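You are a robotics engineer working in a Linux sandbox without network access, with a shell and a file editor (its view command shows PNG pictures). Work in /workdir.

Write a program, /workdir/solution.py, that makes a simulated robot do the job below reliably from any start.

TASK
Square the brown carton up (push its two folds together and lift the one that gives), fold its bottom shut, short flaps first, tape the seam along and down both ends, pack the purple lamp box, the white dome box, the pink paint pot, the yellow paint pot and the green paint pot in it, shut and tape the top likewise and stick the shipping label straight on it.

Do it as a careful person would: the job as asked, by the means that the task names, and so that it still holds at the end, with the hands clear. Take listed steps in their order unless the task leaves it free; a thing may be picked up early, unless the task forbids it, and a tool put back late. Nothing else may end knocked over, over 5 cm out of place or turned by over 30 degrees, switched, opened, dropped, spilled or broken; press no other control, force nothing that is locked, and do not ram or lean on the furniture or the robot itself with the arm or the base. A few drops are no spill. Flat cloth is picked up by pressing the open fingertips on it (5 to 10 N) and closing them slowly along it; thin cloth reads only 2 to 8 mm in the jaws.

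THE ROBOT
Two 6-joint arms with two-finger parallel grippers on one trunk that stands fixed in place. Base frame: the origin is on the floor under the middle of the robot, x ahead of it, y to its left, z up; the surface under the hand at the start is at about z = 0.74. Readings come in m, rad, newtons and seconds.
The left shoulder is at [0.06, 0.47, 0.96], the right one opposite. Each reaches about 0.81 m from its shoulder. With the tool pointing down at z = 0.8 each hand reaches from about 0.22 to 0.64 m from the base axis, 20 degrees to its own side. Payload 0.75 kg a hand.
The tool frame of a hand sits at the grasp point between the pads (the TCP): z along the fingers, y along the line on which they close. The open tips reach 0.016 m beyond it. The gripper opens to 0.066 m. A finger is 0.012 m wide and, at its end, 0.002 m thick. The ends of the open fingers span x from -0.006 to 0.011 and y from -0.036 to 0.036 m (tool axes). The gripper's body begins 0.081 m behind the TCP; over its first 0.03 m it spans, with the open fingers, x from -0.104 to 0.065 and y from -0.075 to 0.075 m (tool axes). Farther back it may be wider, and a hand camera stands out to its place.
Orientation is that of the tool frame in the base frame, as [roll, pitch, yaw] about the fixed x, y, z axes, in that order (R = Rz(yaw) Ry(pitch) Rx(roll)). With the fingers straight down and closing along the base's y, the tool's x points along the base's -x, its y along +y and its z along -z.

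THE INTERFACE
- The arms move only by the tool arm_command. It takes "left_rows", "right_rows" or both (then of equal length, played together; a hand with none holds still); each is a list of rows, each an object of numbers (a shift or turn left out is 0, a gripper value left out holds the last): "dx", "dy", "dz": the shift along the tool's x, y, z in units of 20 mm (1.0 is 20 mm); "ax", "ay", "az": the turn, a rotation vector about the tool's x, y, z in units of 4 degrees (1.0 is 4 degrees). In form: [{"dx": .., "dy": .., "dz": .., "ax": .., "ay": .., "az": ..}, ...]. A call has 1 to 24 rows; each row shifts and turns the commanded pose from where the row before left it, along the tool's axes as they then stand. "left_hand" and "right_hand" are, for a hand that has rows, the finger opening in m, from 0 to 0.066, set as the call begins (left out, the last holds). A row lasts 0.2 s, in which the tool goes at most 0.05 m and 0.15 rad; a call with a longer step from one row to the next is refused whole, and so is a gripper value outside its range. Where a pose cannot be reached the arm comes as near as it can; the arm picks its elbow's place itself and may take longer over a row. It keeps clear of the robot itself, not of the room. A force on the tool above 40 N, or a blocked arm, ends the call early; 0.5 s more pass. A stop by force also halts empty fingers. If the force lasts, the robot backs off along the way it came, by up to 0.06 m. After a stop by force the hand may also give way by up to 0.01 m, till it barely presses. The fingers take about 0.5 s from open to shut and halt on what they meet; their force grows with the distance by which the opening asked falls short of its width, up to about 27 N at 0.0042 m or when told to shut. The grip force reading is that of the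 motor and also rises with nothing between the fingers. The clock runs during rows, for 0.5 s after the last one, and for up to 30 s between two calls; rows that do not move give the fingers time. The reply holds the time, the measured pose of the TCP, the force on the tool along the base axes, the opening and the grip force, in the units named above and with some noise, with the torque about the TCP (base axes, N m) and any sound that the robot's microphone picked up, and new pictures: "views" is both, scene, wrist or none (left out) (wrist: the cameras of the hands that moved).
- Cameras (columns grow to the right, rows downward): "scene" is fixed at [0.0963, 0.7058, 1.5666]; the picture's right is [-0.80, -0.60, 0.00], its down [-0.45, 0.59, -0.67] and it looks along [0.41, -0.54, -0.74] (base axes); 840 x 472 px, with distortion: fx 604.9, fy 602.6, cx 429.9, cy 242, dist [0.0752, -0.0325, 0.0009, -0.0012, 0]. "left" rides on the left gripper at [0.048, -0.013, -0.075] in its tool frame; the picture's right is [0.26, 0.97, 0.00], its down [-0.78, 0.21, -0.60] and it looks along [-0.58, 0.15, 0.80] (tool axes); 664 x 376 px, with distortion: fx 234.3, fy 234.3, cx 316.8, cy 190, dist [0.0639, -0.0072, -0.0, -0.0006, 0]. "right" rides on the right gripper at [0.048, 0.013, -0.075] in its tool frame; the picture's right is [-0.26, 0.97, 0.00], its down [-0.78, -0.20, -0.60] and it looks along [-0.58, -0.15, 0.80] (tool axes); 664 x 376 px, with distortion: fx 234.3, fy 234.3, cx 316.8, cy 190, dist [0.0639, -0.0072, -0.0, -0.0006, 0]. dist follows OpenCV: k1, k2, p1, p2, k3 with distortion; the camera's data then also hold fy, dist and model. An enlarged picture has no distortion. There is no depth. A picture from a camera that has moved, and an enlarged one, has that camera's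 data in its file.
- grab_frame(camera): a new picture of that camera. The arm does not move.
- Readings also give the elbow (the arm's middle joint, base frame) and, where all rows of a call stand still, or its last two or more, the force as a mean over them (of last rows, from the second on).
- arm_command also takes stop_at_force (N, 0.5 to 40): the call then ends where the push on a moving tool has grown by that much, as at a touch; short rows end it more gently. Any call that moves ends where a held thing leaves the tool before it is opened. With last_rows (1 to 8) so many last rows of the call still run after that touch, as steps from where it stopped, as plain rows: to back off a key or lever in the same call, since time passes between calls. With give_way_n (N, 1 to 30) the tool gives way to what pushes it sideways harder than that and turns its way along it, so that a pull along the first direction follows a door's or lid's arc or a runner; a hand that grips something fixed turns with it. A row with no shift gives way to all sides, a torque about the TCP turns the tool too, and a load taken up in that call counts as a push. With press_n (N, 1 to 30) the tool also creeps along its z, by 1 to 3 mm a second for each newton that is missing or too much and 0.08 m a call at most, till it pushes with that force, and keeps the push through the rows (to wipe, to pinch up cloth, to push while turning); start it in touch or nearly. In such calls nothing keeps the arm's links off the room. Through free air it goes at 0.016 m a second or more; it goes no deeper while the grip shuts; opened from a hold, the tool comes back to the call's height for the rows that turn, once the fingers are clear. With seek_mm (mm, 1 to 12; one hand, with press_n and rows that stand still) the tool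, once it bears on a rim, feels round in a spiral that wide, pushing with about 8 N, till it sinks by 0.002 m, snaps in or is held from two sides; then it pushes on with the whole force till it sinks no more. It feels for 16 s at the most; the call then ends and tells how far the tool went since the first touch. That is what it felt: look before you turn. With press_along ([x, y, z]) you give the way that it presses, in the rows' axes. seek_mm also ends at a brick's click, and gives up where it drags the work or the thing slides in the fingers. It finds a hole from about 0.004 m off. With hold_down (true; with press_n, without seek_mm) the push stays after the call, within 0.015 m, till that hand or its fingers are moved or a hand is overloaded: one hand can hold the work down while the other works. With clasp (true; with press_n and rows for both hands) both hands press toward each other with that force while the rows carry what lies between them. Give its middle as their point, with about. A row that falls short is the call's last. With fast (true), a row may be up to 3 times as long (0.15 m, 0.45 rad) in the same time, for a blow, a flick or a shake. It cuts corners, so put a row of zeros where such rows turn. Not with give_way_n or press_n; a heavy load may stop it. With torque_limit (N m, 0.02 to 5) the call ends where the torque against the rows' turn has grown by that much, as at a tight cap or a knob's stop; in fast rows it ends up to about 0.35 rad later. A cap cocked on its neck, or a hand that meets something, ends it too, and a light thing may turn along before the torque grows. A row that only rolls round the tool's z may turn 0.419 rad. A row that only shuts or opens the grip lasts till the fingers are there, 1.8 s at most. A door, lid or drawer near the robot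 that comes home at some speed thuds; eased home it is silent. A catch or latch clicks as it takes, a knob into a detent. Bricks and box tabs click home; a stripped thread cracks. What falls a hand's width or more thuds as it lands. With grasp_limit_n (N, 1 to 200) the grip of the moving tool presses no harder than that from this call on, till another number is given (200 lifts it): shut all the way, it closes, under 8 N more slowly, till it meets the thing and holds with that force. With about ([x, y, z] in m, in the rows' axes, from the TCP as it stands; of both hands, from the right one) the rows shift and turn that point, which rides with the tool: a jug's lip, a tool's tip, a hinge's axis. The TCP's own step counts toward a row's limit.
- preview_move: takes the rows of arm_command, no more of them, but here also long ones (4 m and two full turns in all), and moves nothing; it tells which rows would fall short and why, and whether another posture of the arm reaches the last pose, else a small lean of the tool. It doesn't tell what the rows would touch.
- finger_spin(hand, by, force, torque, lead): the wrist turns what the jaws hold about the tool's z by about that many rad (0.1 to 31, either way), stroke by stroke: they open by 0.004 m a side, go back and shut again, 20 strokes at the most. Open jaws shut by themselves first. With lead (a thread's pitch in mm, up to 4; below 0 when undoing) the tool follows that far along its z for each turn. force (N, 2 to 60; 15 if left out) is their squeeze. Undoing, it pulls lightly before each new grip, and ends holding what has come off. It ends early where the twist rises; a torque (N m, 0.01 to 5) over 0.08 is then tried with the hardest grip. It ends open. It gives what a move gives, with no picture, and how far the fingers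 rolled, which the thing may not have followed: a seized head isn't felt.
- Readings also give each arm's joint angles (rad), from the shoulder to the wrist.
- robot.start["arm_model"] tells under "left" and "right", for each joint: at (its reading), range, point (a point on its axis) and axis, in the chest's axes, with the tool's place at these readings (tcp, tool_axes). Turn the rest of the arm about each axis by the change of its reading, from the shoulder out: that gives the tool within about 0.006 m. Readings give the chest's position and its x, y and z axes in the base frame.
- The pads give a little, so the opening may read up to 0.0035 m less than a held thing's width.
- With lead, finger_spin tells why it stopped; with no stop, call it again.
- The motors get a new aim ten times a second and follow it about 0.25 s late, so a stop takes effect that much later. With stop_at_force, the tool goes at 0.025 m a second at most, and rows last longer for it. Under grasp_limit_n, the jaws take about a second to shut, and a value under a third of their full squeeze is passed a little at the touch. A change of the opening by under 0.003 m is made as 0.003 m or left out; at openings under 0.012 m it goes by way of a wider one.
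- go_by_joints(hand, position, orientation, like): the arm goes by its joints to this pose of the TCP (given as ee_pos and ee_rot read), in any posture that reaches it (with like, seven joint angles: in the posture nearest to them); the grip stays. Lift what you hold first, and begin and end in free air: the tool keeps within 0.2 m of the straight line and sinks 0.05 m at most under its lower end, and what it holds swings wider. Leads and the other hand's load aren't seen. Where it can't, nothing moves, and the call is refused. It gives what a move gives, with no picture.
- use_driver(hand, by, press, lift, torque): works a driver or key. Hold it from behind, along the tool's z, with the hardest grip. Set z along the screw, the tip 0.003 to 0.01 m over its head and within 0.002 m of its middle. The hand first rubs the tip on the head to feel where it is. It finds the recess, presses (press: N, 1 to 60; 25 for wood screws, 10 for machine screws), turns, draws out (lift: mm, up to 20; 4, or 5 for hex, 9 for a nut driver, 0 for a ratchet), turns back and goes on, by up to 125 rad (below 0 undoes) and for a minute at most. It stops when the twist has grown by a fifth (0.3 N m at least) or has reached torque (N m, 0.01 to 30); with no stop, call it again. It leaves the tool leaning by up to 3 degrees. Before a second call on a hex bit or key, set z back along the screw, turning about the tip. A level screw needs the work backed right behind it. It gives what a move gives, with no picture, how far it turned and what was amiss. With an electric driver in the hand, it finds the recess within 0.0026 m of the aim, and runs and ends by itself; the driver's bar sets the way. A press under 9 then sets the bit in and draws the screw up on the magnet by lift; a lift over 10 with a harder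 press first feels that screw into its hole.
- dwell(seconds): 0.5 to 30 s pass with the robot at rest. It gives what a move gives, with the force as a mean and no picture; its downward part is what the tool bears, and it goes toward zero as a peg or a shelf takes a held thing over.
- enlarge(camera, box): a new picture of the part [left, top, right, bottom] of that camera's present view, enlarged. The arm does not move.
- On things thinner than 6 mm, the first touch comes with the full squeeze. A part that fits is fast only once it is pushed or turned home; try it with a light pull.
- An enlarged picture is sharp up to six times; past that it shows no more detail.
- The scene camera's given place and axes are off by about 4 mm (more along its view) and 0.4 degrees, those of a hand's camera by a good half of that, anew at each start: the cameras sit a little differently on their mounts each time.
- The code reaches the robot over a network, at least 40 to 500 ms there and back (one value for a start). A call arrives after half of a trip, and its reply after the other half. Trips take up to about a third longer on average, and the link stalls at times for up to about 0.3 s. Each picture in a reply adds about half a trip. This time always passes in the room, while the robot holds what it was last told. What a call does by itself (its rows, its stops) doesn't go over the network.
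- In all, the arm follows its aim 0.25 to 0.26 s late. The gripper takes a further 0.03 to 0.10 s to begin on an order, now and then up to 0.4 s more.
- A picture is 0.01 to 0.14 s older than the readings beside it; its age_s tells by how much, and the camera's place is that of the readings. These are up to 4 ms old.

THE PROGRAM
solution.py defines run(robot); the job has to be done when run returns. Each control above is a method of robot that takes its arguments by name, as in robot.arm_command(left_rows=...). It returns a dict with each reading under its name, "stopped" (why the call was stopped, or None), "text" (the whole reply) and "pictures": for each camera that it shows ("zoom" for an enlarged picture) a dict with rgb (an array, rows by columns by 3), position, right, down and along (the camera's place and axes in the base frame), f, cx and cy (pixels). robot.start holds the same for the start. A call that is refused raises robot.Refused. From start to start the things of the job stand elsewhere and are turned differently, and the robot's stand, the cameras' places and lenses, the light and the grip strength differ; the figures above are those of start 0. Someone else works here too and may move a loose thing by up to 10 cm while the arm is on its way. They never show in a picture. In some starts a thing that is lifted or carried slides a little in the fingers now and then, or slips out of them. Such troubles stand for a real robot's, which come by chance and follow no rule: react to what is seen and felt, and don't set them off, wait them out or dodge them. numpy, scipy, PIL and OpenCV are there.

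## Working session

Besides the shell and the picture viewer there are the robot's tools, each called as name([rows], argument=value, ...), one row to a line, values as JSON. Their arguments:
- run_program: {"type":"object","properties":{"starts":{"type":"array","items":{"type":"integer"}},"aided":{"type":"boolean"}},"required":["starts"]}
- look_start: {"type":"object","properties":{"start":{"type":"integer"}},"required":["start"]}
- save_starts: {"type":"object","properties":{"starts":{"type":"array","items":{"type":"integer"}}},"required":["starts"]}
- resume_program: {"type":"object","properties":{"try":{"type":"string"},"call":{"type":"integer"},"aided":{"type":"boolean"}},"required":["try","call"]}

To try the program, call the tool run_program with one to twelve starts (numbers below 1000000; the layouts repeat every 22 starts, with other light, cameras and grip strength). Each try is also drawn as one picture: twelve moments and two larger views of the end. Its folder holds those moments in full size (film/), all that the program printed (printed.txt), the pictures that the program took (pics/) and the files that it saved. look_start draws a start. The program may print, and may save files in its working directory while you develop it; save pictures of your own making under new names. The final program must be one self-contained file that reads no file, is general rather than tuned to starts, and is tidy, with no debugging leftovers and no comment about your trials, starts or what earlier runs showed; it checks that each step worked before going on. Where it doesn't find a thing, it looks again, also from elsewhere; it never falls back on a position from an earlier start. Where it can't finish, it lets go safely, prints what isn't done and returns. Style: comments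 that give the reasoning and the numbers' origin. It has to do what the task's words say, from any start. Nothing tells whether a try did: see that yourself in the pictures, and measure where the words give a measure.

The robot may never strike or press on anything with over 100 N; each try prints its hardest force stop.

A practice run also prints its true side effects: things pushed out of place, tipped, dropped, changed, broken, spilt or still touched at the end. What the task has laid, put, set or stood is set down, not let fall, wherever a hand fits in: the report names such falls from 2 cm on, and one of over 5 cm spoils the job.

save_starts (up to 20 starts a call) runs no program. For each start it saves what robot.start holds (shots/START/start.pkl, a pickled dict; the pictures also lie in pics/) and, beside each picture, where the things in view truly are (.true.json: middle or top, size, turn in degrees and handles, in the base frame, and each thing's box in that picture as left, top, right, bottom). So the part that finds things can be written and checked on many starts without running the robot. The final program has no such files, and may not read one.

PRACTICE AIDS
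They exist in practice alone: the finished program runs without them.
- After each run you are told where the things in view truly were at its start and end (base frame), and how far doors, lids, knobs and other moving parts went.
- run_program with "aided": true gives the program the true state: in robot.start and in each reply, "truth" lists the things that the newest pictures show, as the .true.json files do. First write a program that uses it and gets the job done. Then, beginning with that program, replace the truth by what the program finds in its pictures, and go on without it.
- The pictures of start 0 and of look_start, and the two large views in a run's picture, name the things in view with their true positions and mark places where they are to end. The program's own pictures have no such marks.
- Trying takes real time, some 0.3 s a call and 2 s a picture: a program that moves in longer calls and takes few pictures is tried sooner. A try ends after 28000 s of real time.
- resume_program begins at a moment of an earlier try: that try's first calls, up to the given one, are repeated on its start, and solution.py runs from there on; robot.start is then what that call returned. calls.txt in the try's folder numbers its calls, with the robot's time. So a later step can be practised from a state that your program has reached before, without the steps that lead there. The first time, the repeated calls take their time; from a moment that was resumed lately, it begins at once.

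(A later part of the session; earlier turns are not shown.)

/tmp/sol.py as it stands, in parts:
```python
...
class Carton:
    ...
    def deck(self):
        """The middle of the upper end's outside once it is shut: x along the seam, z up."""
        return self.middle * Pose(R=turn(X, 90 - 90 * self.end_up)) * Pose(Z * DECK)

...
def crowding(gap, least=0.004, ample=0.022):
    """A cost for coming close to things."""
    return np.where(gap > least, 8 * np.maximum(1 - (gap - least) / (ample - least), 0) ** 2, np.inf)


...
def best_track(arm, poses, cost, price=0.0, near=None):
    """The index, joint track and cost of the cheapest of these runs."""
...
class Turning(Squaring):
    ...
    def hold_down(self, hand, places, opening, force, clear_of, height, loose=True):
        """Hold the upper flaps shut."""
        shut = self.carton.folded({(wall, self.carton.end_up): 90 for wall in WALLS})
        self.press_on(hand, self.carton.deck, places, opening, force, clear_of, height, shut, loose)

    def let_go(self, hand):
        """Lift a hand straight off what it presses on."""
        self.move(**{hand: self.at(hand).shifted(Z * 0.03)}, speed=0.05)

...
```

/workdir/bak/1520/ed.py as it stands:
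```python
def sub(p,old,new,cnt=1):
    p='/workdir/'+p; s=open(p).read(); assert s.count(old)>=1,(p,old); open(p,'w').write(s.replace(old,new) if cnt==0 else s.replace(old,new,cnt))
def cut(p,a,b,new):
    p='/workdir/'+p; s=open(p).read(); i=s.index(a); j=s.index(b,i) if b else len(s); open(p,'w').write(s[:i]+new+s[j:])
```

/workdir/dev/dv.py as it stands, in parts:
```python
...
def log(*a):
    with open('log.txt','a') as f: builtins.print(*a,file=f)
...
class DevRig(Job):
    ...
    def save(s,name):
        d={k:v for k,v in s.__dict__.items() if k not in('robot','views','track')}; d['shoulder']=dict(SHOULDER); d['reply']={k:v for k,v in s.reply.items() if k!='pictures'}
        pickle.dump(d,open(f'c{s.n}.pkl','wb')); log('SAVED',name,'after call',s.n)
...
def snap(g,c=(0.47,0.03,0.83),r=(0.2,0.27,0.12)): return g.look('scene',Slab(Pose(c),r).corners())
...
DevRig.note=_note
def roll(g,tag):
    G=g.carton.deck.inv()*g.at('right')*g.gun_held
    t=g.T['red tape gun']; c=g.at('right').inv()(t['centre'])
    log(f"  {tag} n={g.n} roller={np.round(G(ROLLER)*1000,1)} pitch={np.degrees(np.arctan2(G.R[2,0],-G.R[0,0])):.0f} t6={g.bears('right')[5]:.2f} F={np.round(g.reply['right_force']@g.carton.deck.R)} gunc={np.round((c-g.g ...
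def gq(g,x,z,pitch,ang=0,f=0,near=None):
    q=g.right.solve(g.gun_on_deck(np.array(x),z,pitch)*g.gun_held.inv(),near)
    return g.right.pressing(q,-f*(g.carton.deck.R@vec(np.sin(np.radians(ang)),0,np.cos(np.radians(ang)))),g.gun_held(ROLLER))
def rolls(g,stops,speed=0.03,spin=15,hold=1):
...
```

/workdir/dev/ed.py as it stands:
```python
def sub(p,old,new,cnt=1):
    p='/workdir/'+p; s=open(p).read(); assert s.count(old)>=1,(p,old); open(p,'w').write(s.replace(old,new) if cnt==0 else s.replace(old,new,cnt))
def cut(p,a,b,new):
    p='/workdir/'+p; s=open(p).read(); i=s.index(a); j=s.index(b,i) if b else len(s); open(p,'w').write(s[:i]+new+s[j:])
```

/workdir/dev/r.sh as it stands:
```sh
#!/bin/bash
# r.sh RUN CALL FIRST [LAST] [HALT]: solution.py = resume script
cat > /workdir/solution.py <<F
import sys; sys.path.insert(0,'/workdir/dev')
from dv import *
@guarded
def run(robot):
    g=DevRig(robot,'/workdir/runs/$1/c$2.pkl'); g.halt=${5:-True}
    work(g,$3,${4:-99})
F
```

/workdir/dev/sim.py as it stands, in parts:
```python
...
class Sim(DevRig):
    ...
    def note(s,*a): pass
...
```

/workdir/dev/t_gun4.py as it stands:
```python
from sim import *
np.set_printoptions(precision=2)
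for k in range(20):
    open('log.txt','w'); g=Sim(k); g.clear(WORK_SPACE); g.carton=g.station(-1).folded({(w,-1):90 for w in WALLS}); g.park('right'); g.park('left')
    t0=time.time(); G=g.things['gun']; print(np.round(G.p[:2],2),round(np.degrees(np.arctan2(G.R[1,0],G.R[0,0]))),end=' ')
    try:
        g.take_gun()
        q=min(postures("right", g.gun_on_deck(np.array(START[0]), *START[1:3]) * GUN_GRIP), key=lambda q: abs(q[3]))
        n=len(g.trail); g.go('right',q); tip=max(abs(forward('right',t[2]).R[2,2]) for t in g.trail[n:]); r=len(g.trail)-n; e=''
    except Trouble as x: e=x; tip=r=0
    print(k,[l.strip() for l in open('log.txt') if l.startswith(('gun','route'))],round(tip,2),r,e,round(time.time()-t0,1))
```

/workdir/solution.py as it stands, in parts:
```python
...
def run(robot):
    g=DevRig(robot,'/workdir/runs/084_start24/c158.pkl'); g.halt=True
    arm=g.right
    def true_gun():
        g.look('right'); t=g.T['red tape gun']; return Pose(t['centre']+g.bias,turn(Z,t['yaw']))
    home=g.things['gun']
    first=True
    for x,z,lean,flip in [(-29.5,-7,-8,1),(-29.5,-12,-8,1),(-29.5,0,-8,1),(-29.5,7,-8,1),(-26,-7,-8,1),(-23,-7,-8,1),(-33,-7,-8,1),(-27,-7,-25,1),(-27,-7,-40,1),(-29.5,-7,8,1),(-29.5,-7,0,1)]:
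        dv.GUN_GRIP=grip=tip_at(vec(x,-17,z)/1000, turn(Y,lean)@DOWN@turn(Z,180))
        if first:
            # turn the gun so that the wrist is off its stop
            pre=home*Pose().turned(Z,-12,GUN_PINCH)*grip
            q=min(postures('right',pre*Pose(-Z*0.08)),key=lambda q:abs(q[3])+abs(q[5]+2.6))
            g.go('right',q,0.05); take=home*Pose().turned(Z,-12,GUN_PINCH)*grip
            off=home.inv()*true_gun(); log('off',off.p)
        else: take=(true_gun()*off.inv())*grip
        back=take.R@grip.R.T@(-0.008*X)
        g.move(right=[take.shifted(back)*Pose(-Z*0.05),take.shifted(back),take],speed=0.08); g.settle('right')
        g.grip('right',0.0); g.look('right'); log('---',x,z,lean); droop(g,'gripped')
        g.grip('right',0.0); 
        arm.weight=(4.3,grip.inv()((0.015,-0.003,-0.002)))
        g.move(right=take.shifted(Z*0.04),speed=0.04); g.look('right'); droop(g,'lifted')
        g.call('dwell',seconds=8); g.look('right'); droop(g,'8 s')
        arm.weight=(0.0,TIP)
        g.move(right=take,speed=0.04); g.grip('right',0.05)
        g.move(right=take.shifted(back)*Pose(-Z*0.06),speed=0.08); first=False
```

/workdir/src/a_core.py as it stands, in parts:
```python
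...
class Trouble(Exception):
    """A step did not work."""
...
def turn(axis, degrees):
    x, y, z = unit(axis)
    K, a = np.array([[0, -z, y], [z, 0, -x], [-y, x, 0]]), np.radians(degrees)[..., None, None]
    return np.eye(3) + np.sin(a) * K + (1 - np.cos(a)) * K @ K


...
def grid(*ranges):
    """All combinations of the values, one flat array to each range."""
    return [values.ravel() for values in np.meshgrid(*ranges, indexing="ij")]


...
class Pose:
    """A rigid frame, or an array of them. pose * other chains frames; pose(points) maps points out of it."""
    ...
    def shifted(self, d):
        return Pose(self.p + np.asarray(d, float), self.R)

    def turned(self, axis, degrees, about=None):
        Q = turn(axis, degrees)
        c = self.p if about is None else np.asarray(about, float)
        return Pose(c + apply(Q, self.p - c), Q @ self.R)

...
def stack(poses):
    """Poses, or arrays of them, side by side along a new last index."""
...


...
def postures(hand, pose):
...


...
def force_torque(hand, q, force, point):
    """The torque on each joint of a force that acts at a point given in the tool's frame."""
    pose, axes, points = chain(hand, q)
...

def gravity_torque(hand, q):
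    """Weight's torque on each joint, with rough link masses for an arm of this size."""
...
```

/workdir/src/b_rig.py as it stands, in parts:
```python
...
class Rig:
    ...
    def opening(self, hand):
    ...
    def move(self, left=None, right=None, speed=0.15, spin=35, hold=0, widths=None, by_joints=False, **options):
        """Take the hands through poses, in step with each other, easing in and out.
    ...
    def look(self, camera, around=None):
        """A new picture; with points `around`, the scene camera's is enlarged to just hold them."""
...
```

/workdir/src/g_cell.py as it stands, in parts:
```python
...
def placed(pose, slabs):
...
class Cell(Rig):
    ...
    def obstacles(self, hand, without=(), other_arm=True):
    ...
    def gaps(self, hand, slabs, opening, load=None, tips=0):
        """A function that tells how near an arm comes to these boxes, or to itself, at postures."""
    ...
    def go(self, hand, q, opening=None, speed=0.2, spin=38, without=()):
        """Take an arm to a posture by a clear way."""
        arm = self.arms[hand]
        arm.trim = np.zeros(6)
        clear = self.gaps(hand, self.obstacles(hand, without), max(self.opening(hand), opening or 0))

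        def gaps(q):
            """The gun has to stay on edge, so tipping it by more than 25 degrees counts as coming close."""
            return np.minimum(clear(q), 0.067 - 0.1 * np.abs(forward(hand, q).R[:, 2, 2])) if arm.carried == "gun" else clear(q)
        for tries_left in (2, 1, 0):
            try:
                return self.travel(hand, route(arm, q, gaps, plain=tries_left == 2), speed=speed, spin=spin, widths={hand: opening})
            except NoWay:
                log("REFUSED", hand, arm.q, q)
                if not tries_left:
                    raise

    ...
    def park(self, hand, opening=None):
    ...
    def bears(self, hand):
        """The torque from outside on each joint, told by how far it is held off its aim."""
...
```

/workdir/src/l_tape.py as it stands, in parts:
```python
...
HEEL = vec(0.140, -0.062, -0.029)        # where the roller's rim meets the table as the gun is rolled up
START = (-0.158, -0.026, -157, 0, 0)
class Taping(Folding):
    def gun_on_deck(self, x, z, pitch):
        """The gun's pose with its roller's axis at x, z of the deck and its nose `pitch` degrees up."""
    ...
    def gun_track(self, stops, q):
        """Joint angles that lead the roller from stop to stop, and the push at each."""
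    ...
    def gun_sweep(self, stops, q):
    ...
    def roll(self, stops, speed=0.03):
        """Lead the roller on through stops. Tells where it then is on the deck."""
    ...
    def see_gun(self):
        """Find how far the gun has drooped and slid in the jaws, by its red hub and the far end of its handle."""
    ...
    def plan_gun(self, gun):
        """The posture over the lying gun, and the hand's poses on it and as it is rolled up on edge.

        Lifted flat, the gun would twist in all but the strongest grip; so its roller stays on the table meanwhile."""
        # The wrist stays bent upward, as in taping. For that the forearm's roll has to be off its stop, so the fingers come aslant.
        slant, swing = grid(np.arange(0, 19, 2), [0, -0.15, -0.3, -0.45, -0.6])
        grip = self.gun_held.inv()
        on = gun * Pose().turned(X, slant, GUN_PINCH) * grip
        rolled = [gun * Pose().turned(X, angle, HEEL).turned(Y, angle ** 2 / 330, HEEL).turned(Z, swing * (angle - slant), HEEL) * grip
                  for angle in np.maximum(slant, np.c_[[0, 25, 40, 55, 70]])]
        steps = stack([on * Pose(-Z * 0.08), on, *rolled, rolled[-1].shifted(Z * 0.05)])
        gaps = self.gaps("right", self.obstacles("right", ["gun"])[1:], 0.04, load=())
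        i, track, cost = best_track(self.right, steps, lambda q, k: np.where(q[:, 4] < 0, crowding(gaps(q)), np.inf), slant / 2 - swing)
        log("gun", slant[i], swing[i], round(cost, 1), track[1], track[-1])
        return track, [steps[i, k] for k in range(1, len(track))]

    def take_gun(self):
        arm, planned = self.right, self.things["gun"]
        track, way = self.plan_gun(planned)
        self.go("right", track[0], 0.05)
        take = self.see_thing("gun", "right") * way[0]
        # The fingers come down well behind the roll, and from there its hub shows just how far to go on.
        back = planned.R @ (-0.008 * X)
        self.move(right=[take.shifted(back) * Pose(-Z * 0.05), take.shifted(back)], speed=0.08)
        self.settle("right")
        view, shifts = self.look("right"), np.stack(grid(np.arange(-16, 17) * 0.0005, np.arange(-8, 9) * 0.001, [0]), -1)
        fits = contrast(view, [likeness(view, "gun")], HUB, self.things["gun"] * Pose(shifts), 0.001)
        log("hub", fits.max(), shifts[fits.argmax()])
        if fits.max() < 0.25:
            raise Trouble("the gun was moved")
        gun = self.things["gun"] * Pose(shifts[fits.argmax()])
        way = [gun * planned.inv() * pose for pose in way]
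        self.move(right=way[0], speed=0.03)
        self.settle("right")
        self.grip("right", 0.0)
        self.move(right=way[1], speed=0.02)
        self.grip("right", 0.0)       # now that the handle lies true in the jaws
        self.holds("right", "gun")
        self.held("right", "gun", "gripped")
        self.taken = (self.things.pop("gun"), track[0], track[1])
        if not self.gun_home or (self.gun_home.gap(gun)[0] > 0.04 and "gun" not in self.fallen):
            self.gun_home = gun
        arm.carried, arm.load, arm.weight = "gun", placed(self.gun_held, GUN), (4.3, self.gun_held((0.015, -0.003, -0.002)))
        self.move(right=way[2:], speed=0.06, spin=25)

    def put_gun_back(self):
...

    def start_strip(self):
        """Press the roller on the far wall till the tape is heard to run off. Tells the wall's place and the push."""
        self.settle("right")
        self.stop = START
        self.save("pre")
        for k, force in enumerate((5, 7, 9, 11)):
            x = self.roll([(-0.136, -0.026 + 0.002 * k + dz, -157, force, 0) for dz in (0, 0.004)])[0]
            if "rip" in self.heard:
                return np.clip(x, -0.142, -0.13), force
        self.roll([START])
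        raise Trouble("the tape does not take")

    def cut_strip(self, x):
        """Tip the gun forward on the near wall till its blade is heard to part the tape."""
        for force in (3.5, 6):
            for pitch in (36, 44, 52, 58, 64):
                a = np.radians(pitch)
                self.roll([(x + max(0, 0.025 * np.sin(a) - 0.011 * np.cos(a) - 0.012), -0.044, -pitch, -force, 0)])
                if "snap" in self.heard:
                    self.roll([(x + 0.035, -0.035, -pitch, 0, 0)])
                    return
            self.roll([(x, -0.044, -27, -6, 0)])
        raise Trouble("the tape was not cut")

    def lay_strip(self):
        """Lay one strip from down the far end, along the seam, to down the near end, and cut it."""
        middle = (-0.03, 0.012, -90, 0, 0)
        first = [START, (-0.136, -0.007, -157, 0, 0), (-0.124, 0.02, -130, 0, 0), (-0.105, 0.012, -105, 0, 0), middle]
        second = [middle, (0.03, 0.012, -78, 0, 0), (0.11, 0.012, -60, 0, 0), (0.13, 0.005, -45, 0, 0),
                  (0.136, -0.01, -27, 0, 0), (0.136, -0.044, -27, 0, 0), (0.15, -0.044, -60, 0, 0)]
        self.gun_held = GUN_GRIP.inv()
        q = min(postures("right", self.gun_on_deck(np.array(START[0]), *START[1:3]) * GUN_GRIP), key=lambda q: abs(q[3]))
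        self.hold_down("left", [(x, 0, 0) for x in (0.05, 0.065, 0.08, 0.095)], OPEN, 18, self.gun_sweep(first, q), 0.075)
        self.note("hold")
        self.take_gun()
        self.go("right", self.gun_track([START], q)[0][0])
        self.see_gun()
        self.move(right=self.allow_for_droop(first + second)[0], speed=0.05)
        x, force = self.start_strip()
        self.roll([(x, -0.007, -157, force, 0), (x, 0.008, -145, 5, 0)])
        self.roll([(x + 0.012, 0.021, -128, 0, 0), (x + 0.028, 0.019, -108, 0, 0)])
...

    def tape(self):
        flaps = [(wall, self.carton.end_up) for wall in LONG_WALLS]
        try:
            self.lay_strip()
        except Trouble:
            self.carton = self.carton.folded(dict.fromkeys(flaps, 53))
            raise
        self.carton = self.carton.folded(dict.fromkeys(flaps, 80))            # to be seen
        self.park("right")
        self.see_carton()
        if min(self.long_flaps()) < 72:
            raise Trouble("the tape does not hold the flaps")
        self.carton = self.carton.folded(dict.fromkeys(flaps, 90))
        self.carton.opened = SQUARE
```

```bash
cd /workdir && python - <<'E'
import sys; sys.path.insert(0,'/workdir/dev')
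from dv import *
held=GUN_GRIP.inv()
def tq(q): return gravity_torque('right',q)[1]+force_torque('right',q,-Z*4.3,held((0.015,-0.003,-0.002)))[1]
for a,b in (([0.26,0.98,0.95,-2.92,-1.21,-0.01],[-0.02,0.98,1.01,-1.88,-1.44,-0.13]),([0.31,0.83,1.24,-2.9,-1.08,-0.1],[-0.02,1.,0.97,-1.98,-1.67,-0.19]),([0.16,0.69,1.52,-2.93,-0.95,-0.15],[-0.22,0.86,1.25,-2.03,-1.66,-0.34])): print(tq(np.array(a)),tq(np.array(b)))
for r in sorted(glob.glob('runs/08[14]_*')):
    f=sorted(glob.glob(r+'/c*.pkl'))[0]; s=pickle.load(open(f,'rb')); print(r[5:],np.round(s['arms']['right'].offset,3),round(s['edge'],3))
E
grep -n "class Calibration" -A32 src/d_calib.py | head -60
```

```text
11.122340408387451 11.002887584534685
10.360169730638182 10.736214784129348
9.419650415860257 9.928383118056017
081_start1 [ 0.01   0.007 -0.01  -0.016 -0.    -0.125] 0.258
081_start11 [-0.015  0.    -0.004  0.042  0.015 -0.045] 0.284
081_start3 [-0.003 -0.003  0.004  0.024 -0.014 -0.069] 0.321
081_start4 [ 0.007  0.002 -0.002  0.001  0.01   0.035] 0.268
081_start5 [ 0.012  0.003  0.002 -0.041  0.007 -0.09 ] 0.24
081_start6 [ 0.005  0.007 -0.008 -0.012  0.009 -0.014] 0.321
084_start22 [-0.016 -0.     0.004  0.048 -0.015 -0.025] 0.303
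084_start24 [ 0.008 -0.001 -0.    -0.008 -0.032  0.093] 0.232
084_start29 [ 0.031  0.009 -0.008 -0.102  0.008  0.045] 0.301
084_start30 [-0.017 -0.004  0.005  0.044  0.014  0.029] 0.26
084_start31 [-0.016  0.002 -0.006  0.05   0.029 -0.003] 0.281
084_start32 [-0.005  0.004  0.    -0.008  0.014  0.037] 0.338
084_start34 [-0.014 -0.001  0.001  0.051  0.005 -0.041] 0.249
084_start35 [ 0.017  0.007  0.005 -0.066  0.021  0.069] 0.235
87:class Calibration:
88-    """The errors of joints, shoulders and cameras, and the flat carton's place, as fitted to some views."""
89-
90-    # How far each unknown is expected to be off: cameras from the job's description, arms as measured.
91-    ARM = np.r_[np.radians([2, 0.7, 0.7, 4, 2, 4]), 0.004, 0.004, 0.002, [0.002] * 3, [0.004] * 3]
92-    SPREAD = np.r_[ARM, ARM, 0.004, 0.004, 0.007, [0.007] * 3, 0.05, 0.05, 0.3]
93-
94-    def __init__(self, rig, views, place):
95-        self.rig, self.views, self.place = rig, views, place
96-        self.points, self.outward = flat_outline()
97-        self.x = np.zeros(len(self.SPREAD))
98-        self.sightings = []           # for each thing, its views with the direction in which each shows it
99-
100-    def use(self, x):
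101-        """Put these errors into force. Returns the carton."""
102-        x = x * self.SPREAD
103-        for hand, part in zip(HANDS, (x[:15], x[15:30])):
104-            arm = self.rig.arms[hand]
105-            arm.offset, arm.mount = part[:6], Pose(part[9:12], from_rotvec(part[12:]))
106-            SHOULDER[hand] = READ_SHOULDER[hand] + part[6:9]
107-        self.rig.scene_fix = Pose(x[30:33], from_rotvec(x[33:36]))
108-        for view in self.views:
109-            self.rig.place(view)
110-        return flat_carton(*(self.place + x[36:]))
111-
112-    def tie(self, top, views_and_points):
113-        """Note where several views see one point at the height `top`: they must come to agree on it."""
114-        if len(views_and_points) > 1:
115-            self.sightings.append((top, [(view, view.pose.inv()(point)) for view, point in views_and_points]))
116-
117-    def disagreement(self):
118-        """How far, in pixels, the sightings of each thing lie from their mean."""
119-        found = [[]]
```

```bash
cd /workdir && python - <<'E'
import sys; sys.path.insert(0,'/workdir/dev')
from ed import *
cut('src/l_tape.py','        slant, swing = grid(','        log("gun", slant','''        slant, swing = grid(np.arange(0, 21), [0, -0.15, -0.3, -0.45, -0.6])
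        # The shoulder cannot lift the gun further out than 0.55 m, so it is drawn in meanwhile.
        draw, grip = np.clip(np.linalg.norm((gun.p - SHOULDER["right"])[:2]) - 0.5, 0, 0.08), self.gun_held.inv()
        on = gun * Pose().turned(X, slant, GUN_PINCH) * grip
        rolled = [gun * Pose(np.outer((angle / 70) ** 2, -X * draw)) * Pose().turned(X, angle, HEEL).turned(Y, angle ** 2 / 330, HEEL)
                  .turned(Z, swing * (angle - slant), HEEL) * grip for angle in np.maximum(slant, np.c_[[0, 25, 40, 55, 70]])]
        steps, room = stack([on * Pose(-Z * 0.08), on, *rolled, rolled[-1].shifted(Z * 0.05)]), self.obstacles("right", ["gun"])[1:]
        bare, laden = (self.gaps("right", room, 0.04, load) for load in ((), placed(self.gun_held, GUN)))
        i, track, cost = best_track(
            self.right, steps, lambda q, k: np.where(q[:, 4] < 0, crowding(bare(q)) + (k > 2 and crowding(laden(q), -0.01)), np.inf), slant - swing)
''')
cut('src/l_tape.py','    def start_strip(self','    def tape(self','''    def start_strip(self):
        """Press the roller on the far wall till the tape is heard to run off. Tells the wall's place and the push."""
        self.stop = START
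        self.save("pre")
        self.roll([START])
        for k, force in enumerate((5, 7, 9, 11)):
            x = self.roll([(-0.136, -0.026 + 0.002 * k + dz, -157, force, 0) for dz in (0, 0.004)])[0]
            if "rip" in self.heard:
                return np.clip(x, -0.142, -0.13), force
        self.roll([START])
        raise Trouble("the tape does not take")

    def run_tape(self, stops, speed=0.03):
        """Roll on with the tape stuck down. It tears where the roller goes far without pressing it on."""
        place = self.roll(stops, speed)
        if "snap" in self.heard:
            raise Trouble("the tape tore")
        return place

    def cut_strip(self, x, z):
        """Tip the gun forward on the near wall till its blade is heard to part the tape."""
        for force in (3.5, 6):
            for pitch in (36, 44, 52, 58, 64):
                a = np.radians(pitch)
                self.roll([(x + max(0, 0.025 * np.sin(a) - 0.011 * np.cos(a) - 0.012), z, -pitch, -force, 0)])
                if "snap" in self.heard:
                    self.roll([(x + 0.035, z + 0.01, -pitch, 0, 0)])
                    return
            self.roll([(x, z, -27, -6, 0)])
        raise Trouble("the tape was not cut")

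    def lay_strip(self):
        """Lay one strip from down the far end, along the seam, to down the near end, and cut it."""
        middle = (-0.03, 0.012, -90, 0, 0)
        first = [START, (-0.136, -0.007, -157, 0, 0), (-0.124, 0.02, -130, 0, 0), (-0.105, 0.012, -105, 0, 0), middle]
        second = [middle, (0.03, 0.012, -78, 0, 0), (0.11, 0.012, -60, 0, 0), (0.13, 0.005, -45, 0, 0),
                  (0.136, -0.01, -27, 0, 0), (0.136, -0.044, -27, 0, 0), (0.15, -0.044, -60, 0, 0)]
        q = min(postures("right", self.gun_on_deck(np.array(START[0]), *START[1:3]) * GUN_GRIP), key=lambda q: q[4])
        self.hold_down("left", [(x, 0, 0) for x in (0.05, 0.065, 0.08, 0.095)], OPEN, 18, self.gun_sweep(first, q), 0.075)
        self.note("hold")
        self.take_gun()
        self.go("right", self.gun_track([START], q)[0][0])
        self.see_gun()
        if self.gun_held.gap(GUN_GRIP.inv())[1] > 10:
            raise Trouble("the gun has twisted in the jaws")
        self.move(right=self.gun_track(first + second, q)[0][0], speed=0.05)
        x, force = self.start_strip()
        self.run_tape([(x, -0.007, -157, force, 0), (x, 0.008, -145, 5, 0)])
        self.run_tape([(x + 0.012, 0.021, -128, 0, 0), (x + 0.028, 0.019, -108, 0, 0)])
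        z = np.clip(self.run_tape([(x + 0.034, 0.012, -98, 0, -10)])[2], 0.008, 0.014)
        self.run_tape([(-0.06, z, -90, 0, -10), (-0.03, z, -90, 0, -10)], 0.04)
        self.held("right", "gun", "mid") if self.look("right") else None
        # The strip holds the flaps by now, so the left hand can step aside and only keep the carton from sliding.
        self.let_go("left")
        self.hold_down("left", [(x, y, 0) for x in (0.02, 0.05, 0.08) for y in (-0.052, -0.064)], 0.0, 16,
                       self.gun_sweep(second, self.right.q), 0.03, loose=False)
        self.note("hold2")
        self.save("hop")
        self.run_tape([(0.03, z, -78, 0, -10), (0.07, z, -72, 0, -10), (0.112, z, -64, 0, -8)], 0.04)
        # The roller has to come at the near wall below the corner, or it rides up over it.
        high = self.run_tape([(0.125, z, -52, 0, 0), (0.143, 0.006, -38, 0, 0), (0.144, -0.012, -28, 0, 0)])[2] + 0.012
        x, _, z = self.run_tape([(0.142, -0.013 - high, -27, 0, 0), (0.136, -0.013 - high, -27, -6, 0)])
        x, z = np.clip(x, 0.13, 0.142), -0.044 - np.clip(high + z + 0.013, -0.01, 0.01)
        self.run_tape([(x, z, -27, -6, 0)])
        self.cut_strip(x, z)
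        self.move(right=self.right.aim.shifted(Z * 0.07), speed=0.08)
        self.let_go("left")
        self.park("left")
        self.put_gun_back()

''')
sub('src/l_tape.py','''        self.move(right=way[2:], speed=0.06, spin=25)
''','''        arm.trim = np.zeros(6)
        self.move(right=way[2:], speed=0.06, spin=25)
        self.held("right", "gun", "up") if self.look("right") else None
''')
E
cd dev && python t_gun4.py | cut -c1-170 | head -8; cd ..; dev/r.sh 084_start24 158 4 5; sed -i 's/g.halt=True/g.halt=True; g.gun_held=GUN_GRIP.inv()/' solution.py
```

```text
[ 0.6  -0.36] 13 0 ['gun 11 -0.6 13.3 [ 0.09  0.81  1.28 -2.93 -1.09 -0.24] [-0.16  0.63  1.72 -1.72 -1.24 -0.46]'] 0.33 20  0.3
[ 0.44 -0.42] 5 1 ['gun 9 -0.3 11.0 [-0.03  0.37  2.14 -2.89 -0.66 -0.32] [-0.48  0.5   1.99 -2.04 -1.5  -0.69]'] 0.33 20  0.3
[ 0.52 -0.34] 4 2 ['gun 10 0.0 11.6 [ 0.18  0.57  1.76 -2.9  -0.81 -0.06] [-0.28  0.78  1.42 -2.11 -1.7  -0.47]'] 0.33 17  0.4
[ 0.62 -0.39] 24 3 ['gun 12 -0.45 14.2 [ 0.02  0.91  1.08 -2.94 -1.24 -0.48] [-0.28  0.87  1.23 -2.03 -1.67 -0.34]'] 0.33 20  0.2
[ 0.56 -0.36] 1 4 ['gun 10 -0.15 11.9 [ 0.11  0.65  1.59 -2.92 -0.89 -0.05] [-0.3   0.75  1.49 -1.99 -1.55 -0.43]'] 0.33 20  0.3
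[ 0.51 -0.32] -6 5 ['gun 10 0.0 11.6 [ 0.24  0.55  1.79 -2.9  -0.75  0.17] [-0.27  0.64  1.71 -1.99 -1.51 -0.53]'] 0.33 20  0.3
[ 0.6  -0.45] 4 6 ['gun 11 -0.3 13.0 [-0.08  0.78  1.35 -2.92 -1.05 -0.27] [-0.42  0.8   1.38 -2.   -1.59 -0.39]'] 0.33 20  0.3
[ 0.63 -0.26] 11 7 ['gun 11 -0.15 14.8 [ 0.27  0.98  0.95 -2.94 -1.21  0.  ] [-0.1   0.82  1.34 -1.97 -1.56 -0.35]'] 0.33 25  0.3
```

resume_program(try="084_start24", call=158, aided=true)

```text
start 24: the program ran to its end; ended at 606 s after 77 calls; force stops 0; side effects: none; picture: runs/086_start24/film.png
truly, at the start (base frame, m): brown carton middle [0.37, 0.013, 0.742], turned -81.0 degrees; purple lamp box middle [0.306, -0.344, 0.756], turned -106.0 degrees; brown carton inside top [0.325, 0.006, 0.828], turned -81.0 degrees; white dome box middle [0.304, -0.583, 0.76], turned -85.0 degrees; pink paint pot middle [0.445, 0.306, 0.76], turned 92.0 degrees; yellow paint pot middle [0.284, 0.485, 0.76], turned -89.0 degrees; green paint pot middle [0.377, 0.206, 0.76], turned -167.0 degrees; shipping label middle [0.587, 0.2, 0.815], turned -65.0 degrees; brown carton back bottom flap middle [0.304, -0.17, 0.752], turned to 0.0 degrees (shut 90.0, open 0.0); brown carton back wall middle [0.397, -0.155, 0.752], turned to 178.0 degrees (shut 90.0, open 0.0); brown carton left top flap middle [0.453, 0.062, 0.749], turned to 0.0 degrees (shut 90.0, open 0.0); brown carton front bottom flap middle [0.277, -0.002, 0.742], turned to 0.0 degrees (shut 90.0, open 0.0); brown carton left wall middle [0.364, 0.048, 0.749], turned to 2.0 degrees (shut 90.0, open 0.0); brown carton left bottom flap middle [0.275, 0.033, 0.749], turned to 0.0 degrees (shut 90.0, open 0.0); label feeder middle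 [0.61, 0.211, 0.777], turned -65.0 degrees; brown carton back top flap middle [0.489, -0.139, 0.752], turned to 0.0 degrees (shut 90.0, open 0.0)
truly, at the end (base frame, m): brown carton middle [0.321, -0.082, 0.876], turned -46.0 degrees; purple lamp box middle [0.286, -0.382, 0.756], turned -90.0 degrees; brown carton inside top [0.384, -0.023, 0.921], turned -46.0 degrees; white dome box middle [0.304, -0.583, 0.76], turned -85.0 degrees; pink paint pot middle [0.445, 0.306, 0.76], turned 92.0 degrees; yellow paint pot middle [0.284, 0.485, 0.76], turned -89.0 degrees; green paint pot middle [0.315, 0.346, 0.76], turned -157.0 degrees; shipping label middle [0.587, 0.2, 0.815], turned -65.0 degrees; brown carton right bottom flap middle [0.441, -0.081, 0.921], turned to 92.9 degrees (shut 90.0, open 0.0); red tape gun middle [0.522, -0.342, 0.769], turned 5.0 degrees; brown carton right wall middle [0.47, -0.113, 0.876], turned to 88.2 degrees (shut 90.0, open 0.0); brown carton front bottom flap middle [0.352, -0.053, 0.927], turned to 90.2 degrees (shut 90.0, open 0.0); brown carton right top flap middle [0.469, -0.113, 0.787], turned to -0.0 degrees (shut 90.0, open 0.0); brown carton back bottom flap middle [0.419, 0.004, 0.927], turned to 90.3 degrees (shut 90.0, open 0.0)
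truly, parts that move: brown carton back bottom flap turns from 90 (shut) to 0 (open) degrees: 0 at the start, 0 to 90.4 on the way, 90.3 at the end; brown carton back wall turns from 90 (shut) to 0 (open) degrees: 178 at the start, 91.7 to 178 on the way, 91.8 at the end; brown carton left top flap turns from 90 (shut) to 0 (open) degrees: 0 at the start, 0 to 0 on the way, -0 at the end; brown carton front bottom flap turns from 90 (shut) to 0 (open) degrees: 0 at the start, 0 to 90.4 on the way, 90.2 at the end; brown carton left wall turns from 90 (shut) to 0 (open) degrees: 2 at the start, 2 to 88.3 on the way, 88.2 at the end; brown carton left bottom flap turns from 90 (shut) to 0 (open) degrees: 0 at the start, 0 to 93.5 on the way, 93.4 at the end; brown carton back top flap turns from 90 (shut) to 0 (open) degrees: 0 at the start, 0 to 1.1 on the way, 0.9 at the end; brown carton right bottom flap turns from 90 (shut) to 0 (open) degrees: 93 at the start, 92.9 to 93 on the way, 92.9 at the end
```

```bash
cd /workdir && cat > dev/g.sh <<'E'
#!/bin/bash
# taping log of a run
cd /workdir; R=${1:-$(ls -d runs/* | tail -1)}; echo $R $(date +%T)
grep "roller\|heard\|DROOP\|^see gun\|^gun\|^hub\|TROUBLE\|Error\|stopped" $R/log.txt | sed 's/np.float64//g; s/array//g; s/ w=0.02[0-9]* C=/ C=/; s/ t=[0-9.]*//; s/  */ /g; s/ h=\[[^]]*\]//; s/ call [0-9]* None//' | cut -c1-${W:-150}
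E
chmod +x dev/g.sh; dev/g.sh
```

```text
runs/086_start24 15:08:46
gun 9 0.0 10.8 [ 0.1893 0.5823 1.7295 -2.928 -0.8222 -0.0239] [-0.2723 0.7885 1.4014 -2.0985 -1.7021 -0.4545]
hub 0.628575152821011 [-0.0005 -0.002 0. ]
 DROOP gripped n=181/181 2.7 yaw 11.0 c=[-5. 1. -2.] tilt=2 w=0.0232 ff=20.4 model=[0. 0. 0.]
 DROOP up n=183/183 4.1 yaw 9.7 c=[-3. 1. -1.] tilt=69 w=0.0222 ff=18.7 model=[0. 0. 0.]
see gun 2.07 2 0.004 -0.0015
 DROOP seen n=186/186 2.3 yaw 10.4 c=[ 3. -2. 3.] tilt=90 w=0.0218 ff=17.4 model=[0. 2. 0.]
 [ -0.158 -0.026 -157. 0. 0. ] n=188 roller=[-157.6 0.8 -27.1] pitch=-157 t6=0.02 F=[ 2. 3. -4.] gunc=[-3. 0. -9.] C=[0.321, -0.084, 0.876] -47.0
 ['heard: rip']
 [ -0.136 -0.022 -157. 5. 0. ] n=189 roller=[-131.9 1.6 -25.1] pitch=-157 t6=-0.12 F=[-7. -5. -9.] gunc=[-2. 0. -8.] C=[0.321, -0.084, 0.876] -47.0
 [ -0.132 0.008 -145. 5. 0. ] n=190 roller=[-126.4 2.3 6.7] pitch=-146 t6=-0.17 F=[-6. -5. -8.] gunc=[-3. -3. -7.] C=[0.321, -0.084, 0.876] -47.0
 [ -0.104 0.019 -108. 0. 0. ] n=192 roller=[-102.9 1.4 14.7] pitch=-108 t6=-0.07 F=[-2. -6. -5.] gunc=[-1. -2. -7.] C=[0.321, -0.084, 0.876] -47.0
 ['heard: rip']
 [ -0.098 0.012 -98. 0. -10. ] n=193 roller=[-103.6 1.9 11.4] pitch=-97 t6=0.51 F=[-2. -5. 3.] gunc=[-1. -1. -7.] C=[0.321, -0.084, 0.876] -47.0
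 ['heard: rip, rip']
 [ -0.03 0.011 -90. 0. -10. ] n=194 roller=[-36.7 -3.2 12.7] pitch=-89 t6=-0.02 F=[-2. 4. 4.] gunc=[ 1. -2. -7.] C=[0.321, -0.084, 0.876] -47.0
 DROOP mid n=195/195 1.5 yaw 9.6 c=[ 5. -0. 3.] tilt=90 w=0.0218 ff=17.6 model=[0. 2. 0.]
 ['heard: rip, rip, rip']
 ['heard: rip, rip']
 [ 0.112 0.011 -64. 0. -8. ] n=202 roller=[109.4 0.1 8.7] pitch=-64 t6=-0.58 F=[-5. 4. 2.] gunc=[ 0. -4. -5.] C=[0.321, -0.084, 0.876] -47.0
 [ 0.144 -0.012 -28. 0. 0. ] n=204 roller=[142.5 3.1 -17.3] pitch=-28 t6=-0.02 F=[-6. 6. -4.] gunc=[ 1. -2. -4.] C=[0.321, -0.084, 0.876] -47.0
 [ 0.136 -0.008 -27. -6. 0. ] n=205 roller=[126. 0.3 -6.1] pitch=-25 t6=0.23 F=[10. -6. -5.] gunc=[ 6. 4. -4.] C=[0.321, -0.084, 0.876] -47.0
 [ 0.13 -0.046 -27. -6. 0. ] n=206 roller=[119.8 0.7 -43.7] pitch=-25 t6=0.20 F=[ 5. -2. -1.] gunc=[ 6. 5. -4.] C=[0.321, -0.084, 0.876] -47.0
 [ 0.13 -0.046 -36. -3.5 0. ] n=207 roller=[115.9 -1.2 -45.2] pitch=-34 t6=0.01 F=[ 7. -6. -7.] gunc=[ 6. 6. -5.] C=[0.321, -0.084, 0.876] -47.0
 [ 0.13 -0.046 -44. -3.5 0. ] n=208 roller=[115.8 -0.5 -44.5] pitch=-41 t6=-0.14 F=[ 7. -6. -6.] gunc=[ 6. 5. -5.] C=[0.321, -0.084, 0.876] -47.0
 [ 0.131 -0.046 -52. -3.5 0. ] n=209 roller=[120.7 0. -44.5] pitch=-50 t6=-0.00 F=[ 7. -6. -4.] gunc=[ 6. 6. -4.] C=[0.321, -0.084, 0.876] -47.0
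 [ 0.133 -0.046 -58. -3.5 0. ] n=210 roller=[123.3 -0.2 -42.4] pitch=-56 t6=-0.06 F=[ 7. -6. -4.] gunc=[ 6. 5. -4.] C=[0.321, -0.084, 0.876] -47.0
 [ 0.136 -0.046 -64. -3.5 0. ] n=211 roller=[126.2 -0.2 -42.1] pitch=-62 t6=0.00 F=[ 9. -5. -2.] gunc=[ 5. 6. -5.] C=[0.321, -0.084, 0.876] -47.0
 [ 0.13 -0.046 -27. -6. 0. ] n=213 roller=[119. 1.8 -45.1] pitch=-25 t6=0.16 F=[-4. 5. -4.] gunc=[ 6. 6. -4.] C=[0.321, -0.084, 0.876] -47.0
 [ 0.13 -0.046 -36. -6. 0. ] n=214 roller=[115.8 0.2 -45.2] pitch=-33 t6=0.11 F=[ 9. -6. -6.] gunc=[ 5. 4. -4.] C=[0.321, -0.084, 0.876] -47.0
 ['heard: snap']
 [ 0.13 -0.046 -44. -6. 0. ] n=215 roller=[114. 0.9 -44. ] pitch=-40 t6=-0.02 F=[ 8. -6. -6.] gunc=[ 5. 5. -5.] C=[0.321, -0.084, 0.876] -47.0
 [ 0.165 -0.036 -44. 0. 0. ] n=216 roller=[163.4 3.7 -40.4] pitch=-44 t6=-0.16 F=[-6. 5. -4.] gunc=[ 5. 4. -4.] C=[0.321, -0.085, 0.876] -47.0
see gun 0.62 32 0.0 -0.0015
 DROOP seen n=220/220 1.9 yaw -1.2 c=[ 9. -7. -0.] tilt=90 w=0.0247 ff=21.3 model=[ 0. 32. 0.]
gun 14 0.0 15.1 [ 0.1873 0.4538 2.2078 -0.9273 -0.1804 -1.994 ] [-0.2966 0.4739 1.9557 -1.7689 -1.1663 -0.7427]
 DROOP down n=225/225 34.8 yaw 11.7 c=[ -4. -1. -21.] tilt=13 w=0.022 ff=18.0 model=[ 0. 32. 0.]
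```

```bash
cd /workdir && grep SAVED runs/086_start24/log.txt; python - <<'E'
import sys; sys.path.insert(0,'/workdir/dev')
from ed import *
cut('dev/dv.py','def roll(g,tag):','def gq(','''def roll(g,tag):
    H=g.at('right')*g.gun_held; G=g.carton.deck.inv()*H; b=getattr(g,'bias',np.zeros(3))
    t=g.T['red tape gun']; c=H.inv()(t['centre']+b); d=H.inv()(t['handles'][0]+b)-c
    pry=np.degrees(np.arctan2(-d[1],-d[0]))-10.7; dr=np.degrees(np.arctan2(d[2],-d[0]))
    true=G*Pose(c,turn(Z,pry)@turn(Y,dr))
    log(f"  {np.round(np.array(tag)*[1000,1000,1,1,1]).astype(int)} n={g.n} roller={np.round(G(ROLLER)*1000).astype(int)} true={np.round(true(ROLLER)*1000).astype(int)} pitch={np.degrees(np.arctan2(G.R[2,0],-G.R[0,0])):.0f} pry={pry:.0f} dr={dr:.0f} c={np.round(c*1000).astype(int)} t6={g.bears('right')[5]:.2f} w={g.opening('right')*1000:.1f} ff={g.reply['right_finger_force']:.0f} C={np.round(np.array(g.T['brown carton']['centre'][:2])*1000).astype(int)}")
''')
E
cat > solution.py <<'E'
import sys; sys.path.insert(0,'/workdir/dev')
from dv import *
@guarded
def run(robot):
    g=DevRig(robot,'/workdir/runs/086_start24/c200.pkl'); g.halt=True; z=0.011
    g.look('right'); g.grip('right',0.0)
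    g.run_tape([(0.03, z, -78, 0, -10), (0.07, z, -72, 0, -10)], 0.04)
    g.run_tape([(0.112, z, -64, 0, -8)], 0.04)
    g.run_tape([(0.125, z, -52, 0, 0), (0.143, 0.006, -38, 0, 0), (0.144, -0.012, -28, 0, 0)])
    g.save('air'); g.look('right')
    g.roll([(0.142,-0.012,-27,0,0)])
    for f in (0,1,2,3,4,5,6): g.roll([(0.136,-0.012,-27,-f,0)])
    for z in (-0.02,-0.028,-0.036,-0.044): g.roll([(0.136,z,-27,-6,0)])
    snap(g,(0.3,0.05,0.9),(0.1,0.1,0.08))
E
```

```text
SAVED tape_-1_0 after call 161
SAVED pre after call 187
SAVED hop after call 200
SAVED end after call 235
```

resume_program(try="086_start24", call=200, aided=true)

```text
start 24: the program ran to its end; ended at 557 s after 21 calls; force stops 0; side effects: parcel back bottom is still touched; parcel gun is still touched; parcel gun does not stay where it was left; picture: runs/087_start24/film.png
truly, at the start (base frame, m): brown carton middle [0.37, 0.013, 0.742], turned -81.0 degrees; purple lamp box middle [0.306, -0.344, 0.756], turned -106.0 degrees; brown carton inside top [0.325, 0.006, 0.828], turned -81.0 degrees; white dome box middle [0.304, -0.583, 0.76], turned -85.0 degrees; pink paint pot middle [0.445, 0.306, 0.76], turned 92.0 degrees; yellow paint pot middle [0.284, 0.485, 0.76], turned -89.0 degrees; green paint pot middle [0.377, 0.206, 0.76], turned -167.0 degrees; shipping label middle [0.587, 0.2, 0.815], turned -65.0 degrees; brown carton back bottom flap middle [0.304, -0.17, 0.752], turned to 0.0 degrees (shut 90.0, open 0.0); brown carton back wall middle [0.397, -0.155, 0.752], turned to 178.0 degrees (shut 90.0, open 0.0); brown carton left top flap middle [0.453, 0.062, 0.749], turned to 0.0 degrees (shut 90.0, open 0.0); brown carton front bottom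 flap middle [0.277, -0.002, 0.742], turned to 0.0 degrees (shut 90.0, open 0.0); brown carton left wall middle [0.364, 0.048, 0.749], turned to 2.0 degrees (shut 90.0, open 0.0); brown carton left bottom flap middle [0.275, 0.033, 0.749], turned to 0.0 degrees (shut 90.0, open 0.0); label feeder middle [0.61, 0.211, 0.777], turned -65.0 degrees; brown carton back top flap middle [0.489, -0.139, 0.752], turned to 0.0 degrees (shut 90.0, open 0.0)
truly, at the end (base frame, m): brown carton middle [0.321, -0.084, 0.876], turned -47.0 degrees; purple lamp box middle [0.286, -0.382, 0.756], turned -90.0 degrees; brown carton inside top [0.384, -0.025, 0.921], turned -47.0 degrees; white dome box middle [0.304, -0.583, 0.76], turned -85.0 degrees; pink paint pot middle [0.445, 0.306, 0.76], turned 92.0 degrees; yellow paint pot middle [0.284, 0.485, 0.76], turned -89.0 degrees; shipping label middle [0.587, 0.2, 0.815], turned -65.0 degrees; brown carton back bottom flap middle [0.42, 0.001, 0.927], turned to 90.4 degrees (shut 90.0, open 0.0); red tape gun middle [0.235, 0.136, 0.988], turned -49.0 degrees; brown carton back wall middle [0.451, 0.031, 0.876], turned to 91.8 degrees (shut 90.0, open 0.0); brown carton left bottom flap middle [0.331, 0.03, 0.921], turned to 93.4 degrees (shut 90.0, open 0.0); brown carton front bottom flap middle [0.353, -0.055, 0.927], turned to 90.3 degrees (shut 90.0, open 0.0); brown carton right bottom flap middle [0.441, -0.083, 0.921], turned to 92.9 degrees (shut 90.0, open 0.0); brown carton left wall middle [0.303, 0.062, 0.876], turned to 88.2 degrees (shut 90.0, open 0.0); brown carton back top flap middle [0.451, 0.03, 0.783], turned to 0.8 degrees (shut 90.0, open 0.0); brown carton left top flap middle [0.303, 0.062, 0.786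], turned to -0.0 degrees (shut 90.0, open 0.0)
truly, parts that move: brown carton back bottom flap turns from 90 (shut) to 0 (open) degrees: 0 at the start, 0 to 90.4 on the way, 90.4 at the end; brown carton back wall turns from 90 (shut) to 0 (open) degrees: 178 at the start, 91.7 to 178 on the way, 91.8 at the end; brown carton left top flap turns from 90 (shut) to 0 (open) degrees: 0 at the start, 0 to 0 on the way, -0 at the end; brown carton front bottom flap turns from 90 (shut) to 0 (open) degrees: 0 at the start, 0 to 90.4 on the way, 90.3 at the end; brown carton left wall turns from 90 (shut) to 0 (open) degrees: 2 at the start, 2 to 88.3 on the way, 88.2 at the end; brown carton left bottom flap turns from 90 (shut) to 0 (open) degrees: 0 at the start, 0 to 93.5 on the way, 93.4 at the end; brown carton back top flap turns from 90 (shut) to 0 (open) degrees: 0 at the start, 0 to 1 on the way, 0.8 at the end; brown carton right bottom flap turns from 90 (shut) to 0 (open) degrees: 93 at the start, 92.9 to 93 on the way, 92.9 at the end
```

```bash
cd /workdir && dev/g.sh; grep SAVED runs/087*/log.txt
```

```text
runs/087_start24 15:13:25
 ['heard: rip, rip, rip']
 ['heard: rip']
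 [ 70 11 -72 0 -10] n=204 roller=[65 -1 10] true=[61 3 11] pitch=-71 pry=1 dr=-0 c=[-1 2 3] t6=-0.52 w=21.8 ff=18 C=[321 -84]
 ['heard: rip']
 [112 11 -64 0 -8] n=205 roller=[107 0 7] true=[103 5 11] pitch=-63 pry=1 dr=-1 c=[-3 3 3] t6=-0.47 w=21.8 ff=18 C=[321 -84]
 [144 -12 -28 0 0] n=207 roller=[143 2 -17] true=[143 4 -15] pitch=-28 pry=-0 dr=-0 c=[0 2 2] t6=-0.04 w=21.8 ff=18 C=[321 -84]
 [142 -12 -27 0 0] n=209 roller=[142 2 -16] true=[143 5 -16] pitch=-27 pry=-1 dr=-1 c=[0 1 2] t6=-0.04 w=21.8 ff=17 C=[321 -84]
 [136 -12 -27 0 0] n=210 roller=[139 3 -17] true=[142 7 -21] pitch=-27 pry=-2 dr=-1 c=[1 0 2] t6=-0.06 w=22.2 ff=18 C=[321 -84]
 [136 -12 -27 -1 0] n=211 roller=[136 2 -17] true=[143 4 -25] pitch=-27 pry=-4 dr=-0 c=[ 1 -1 2] t6=0.15 w=22.6 ff=19 C=[321 -84]
 [136 -12 -27 -2 0] n=212 roller=[133 1 -16] true=[143 3 -27] pitch=-27 pry=-5 dr=-0 c=[ 1 -2 1] t6=0.23 w=22.8 ff=19 C=[321 -84]
 [136 -12 -27 -3 0] n=213 roller=[131 1 -14] true=[142 5 -28] pitch=-26 pry=-6 dr=-1 c=[ 3 -4 2] t6=0.23 w=23.2 ff=20 C=[321 -84]
 [136 -12 -27 -4 0] n=214 roller=[126 2 -13] true=[144 5 -33] pitch=-25 pry=-9 dr=-0 c=[ 3 -5 2] t6=0.10 w=23.6 ff=21 C=[321 -84]
 [136 -12 -27 -5 0] n=215 roller=[126 2 -12] true=[143 6 -32] pitch=-25 pry=-9 dr=-1 c=[ 3 -5 2] t6=0.21 w=23.8 ff=21 C=[321 -84]
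 [136 -12 -27 -6 0] n=216 roller=[124 1 -12] true=[143 4 -33] pitch=-25 pry=-10 dr=-0 c=[ 3 -5 2] t6=0.30 w=24.0 ff=21 C=[321 -84]
 [136 -20 -27 -6 0] n=217 roller=[122 1 -18] true=[143 4 -42] pitch=-24 pry=-11 dr=-0 c=[ 4 -6 2] t6=0.09 w=24.2 ff=21 C=[321 -84]
 [136 -28 -27 -6 0] n=218 roller=[123 1 -24] true=[145 5 -51] pitch=-25 pry=-11 dr=-1 c=[ 4 -7 2] t6=0.10 w=24.2 ff=21 C=[321 -84]
 [136 -36 -27 -6 0] n=219 roller=[122 0 -34] true=[141 5 -57] pitch=-25 pry=-10 dr=-1 c=[ 4 -5 2] t6=0.19 w=24.2 ff=21 C=[321 -84]
 [136 -44 -27 -6 0] n=220 roller=[122 1 -42] true=[142 4 -65] pitch=-25 pry=-10 dr=-1 c=[ 4 -6 2] t6=0.23 w=24.2 ff=21 C=[321 -84]
SAVED air after call 207
```

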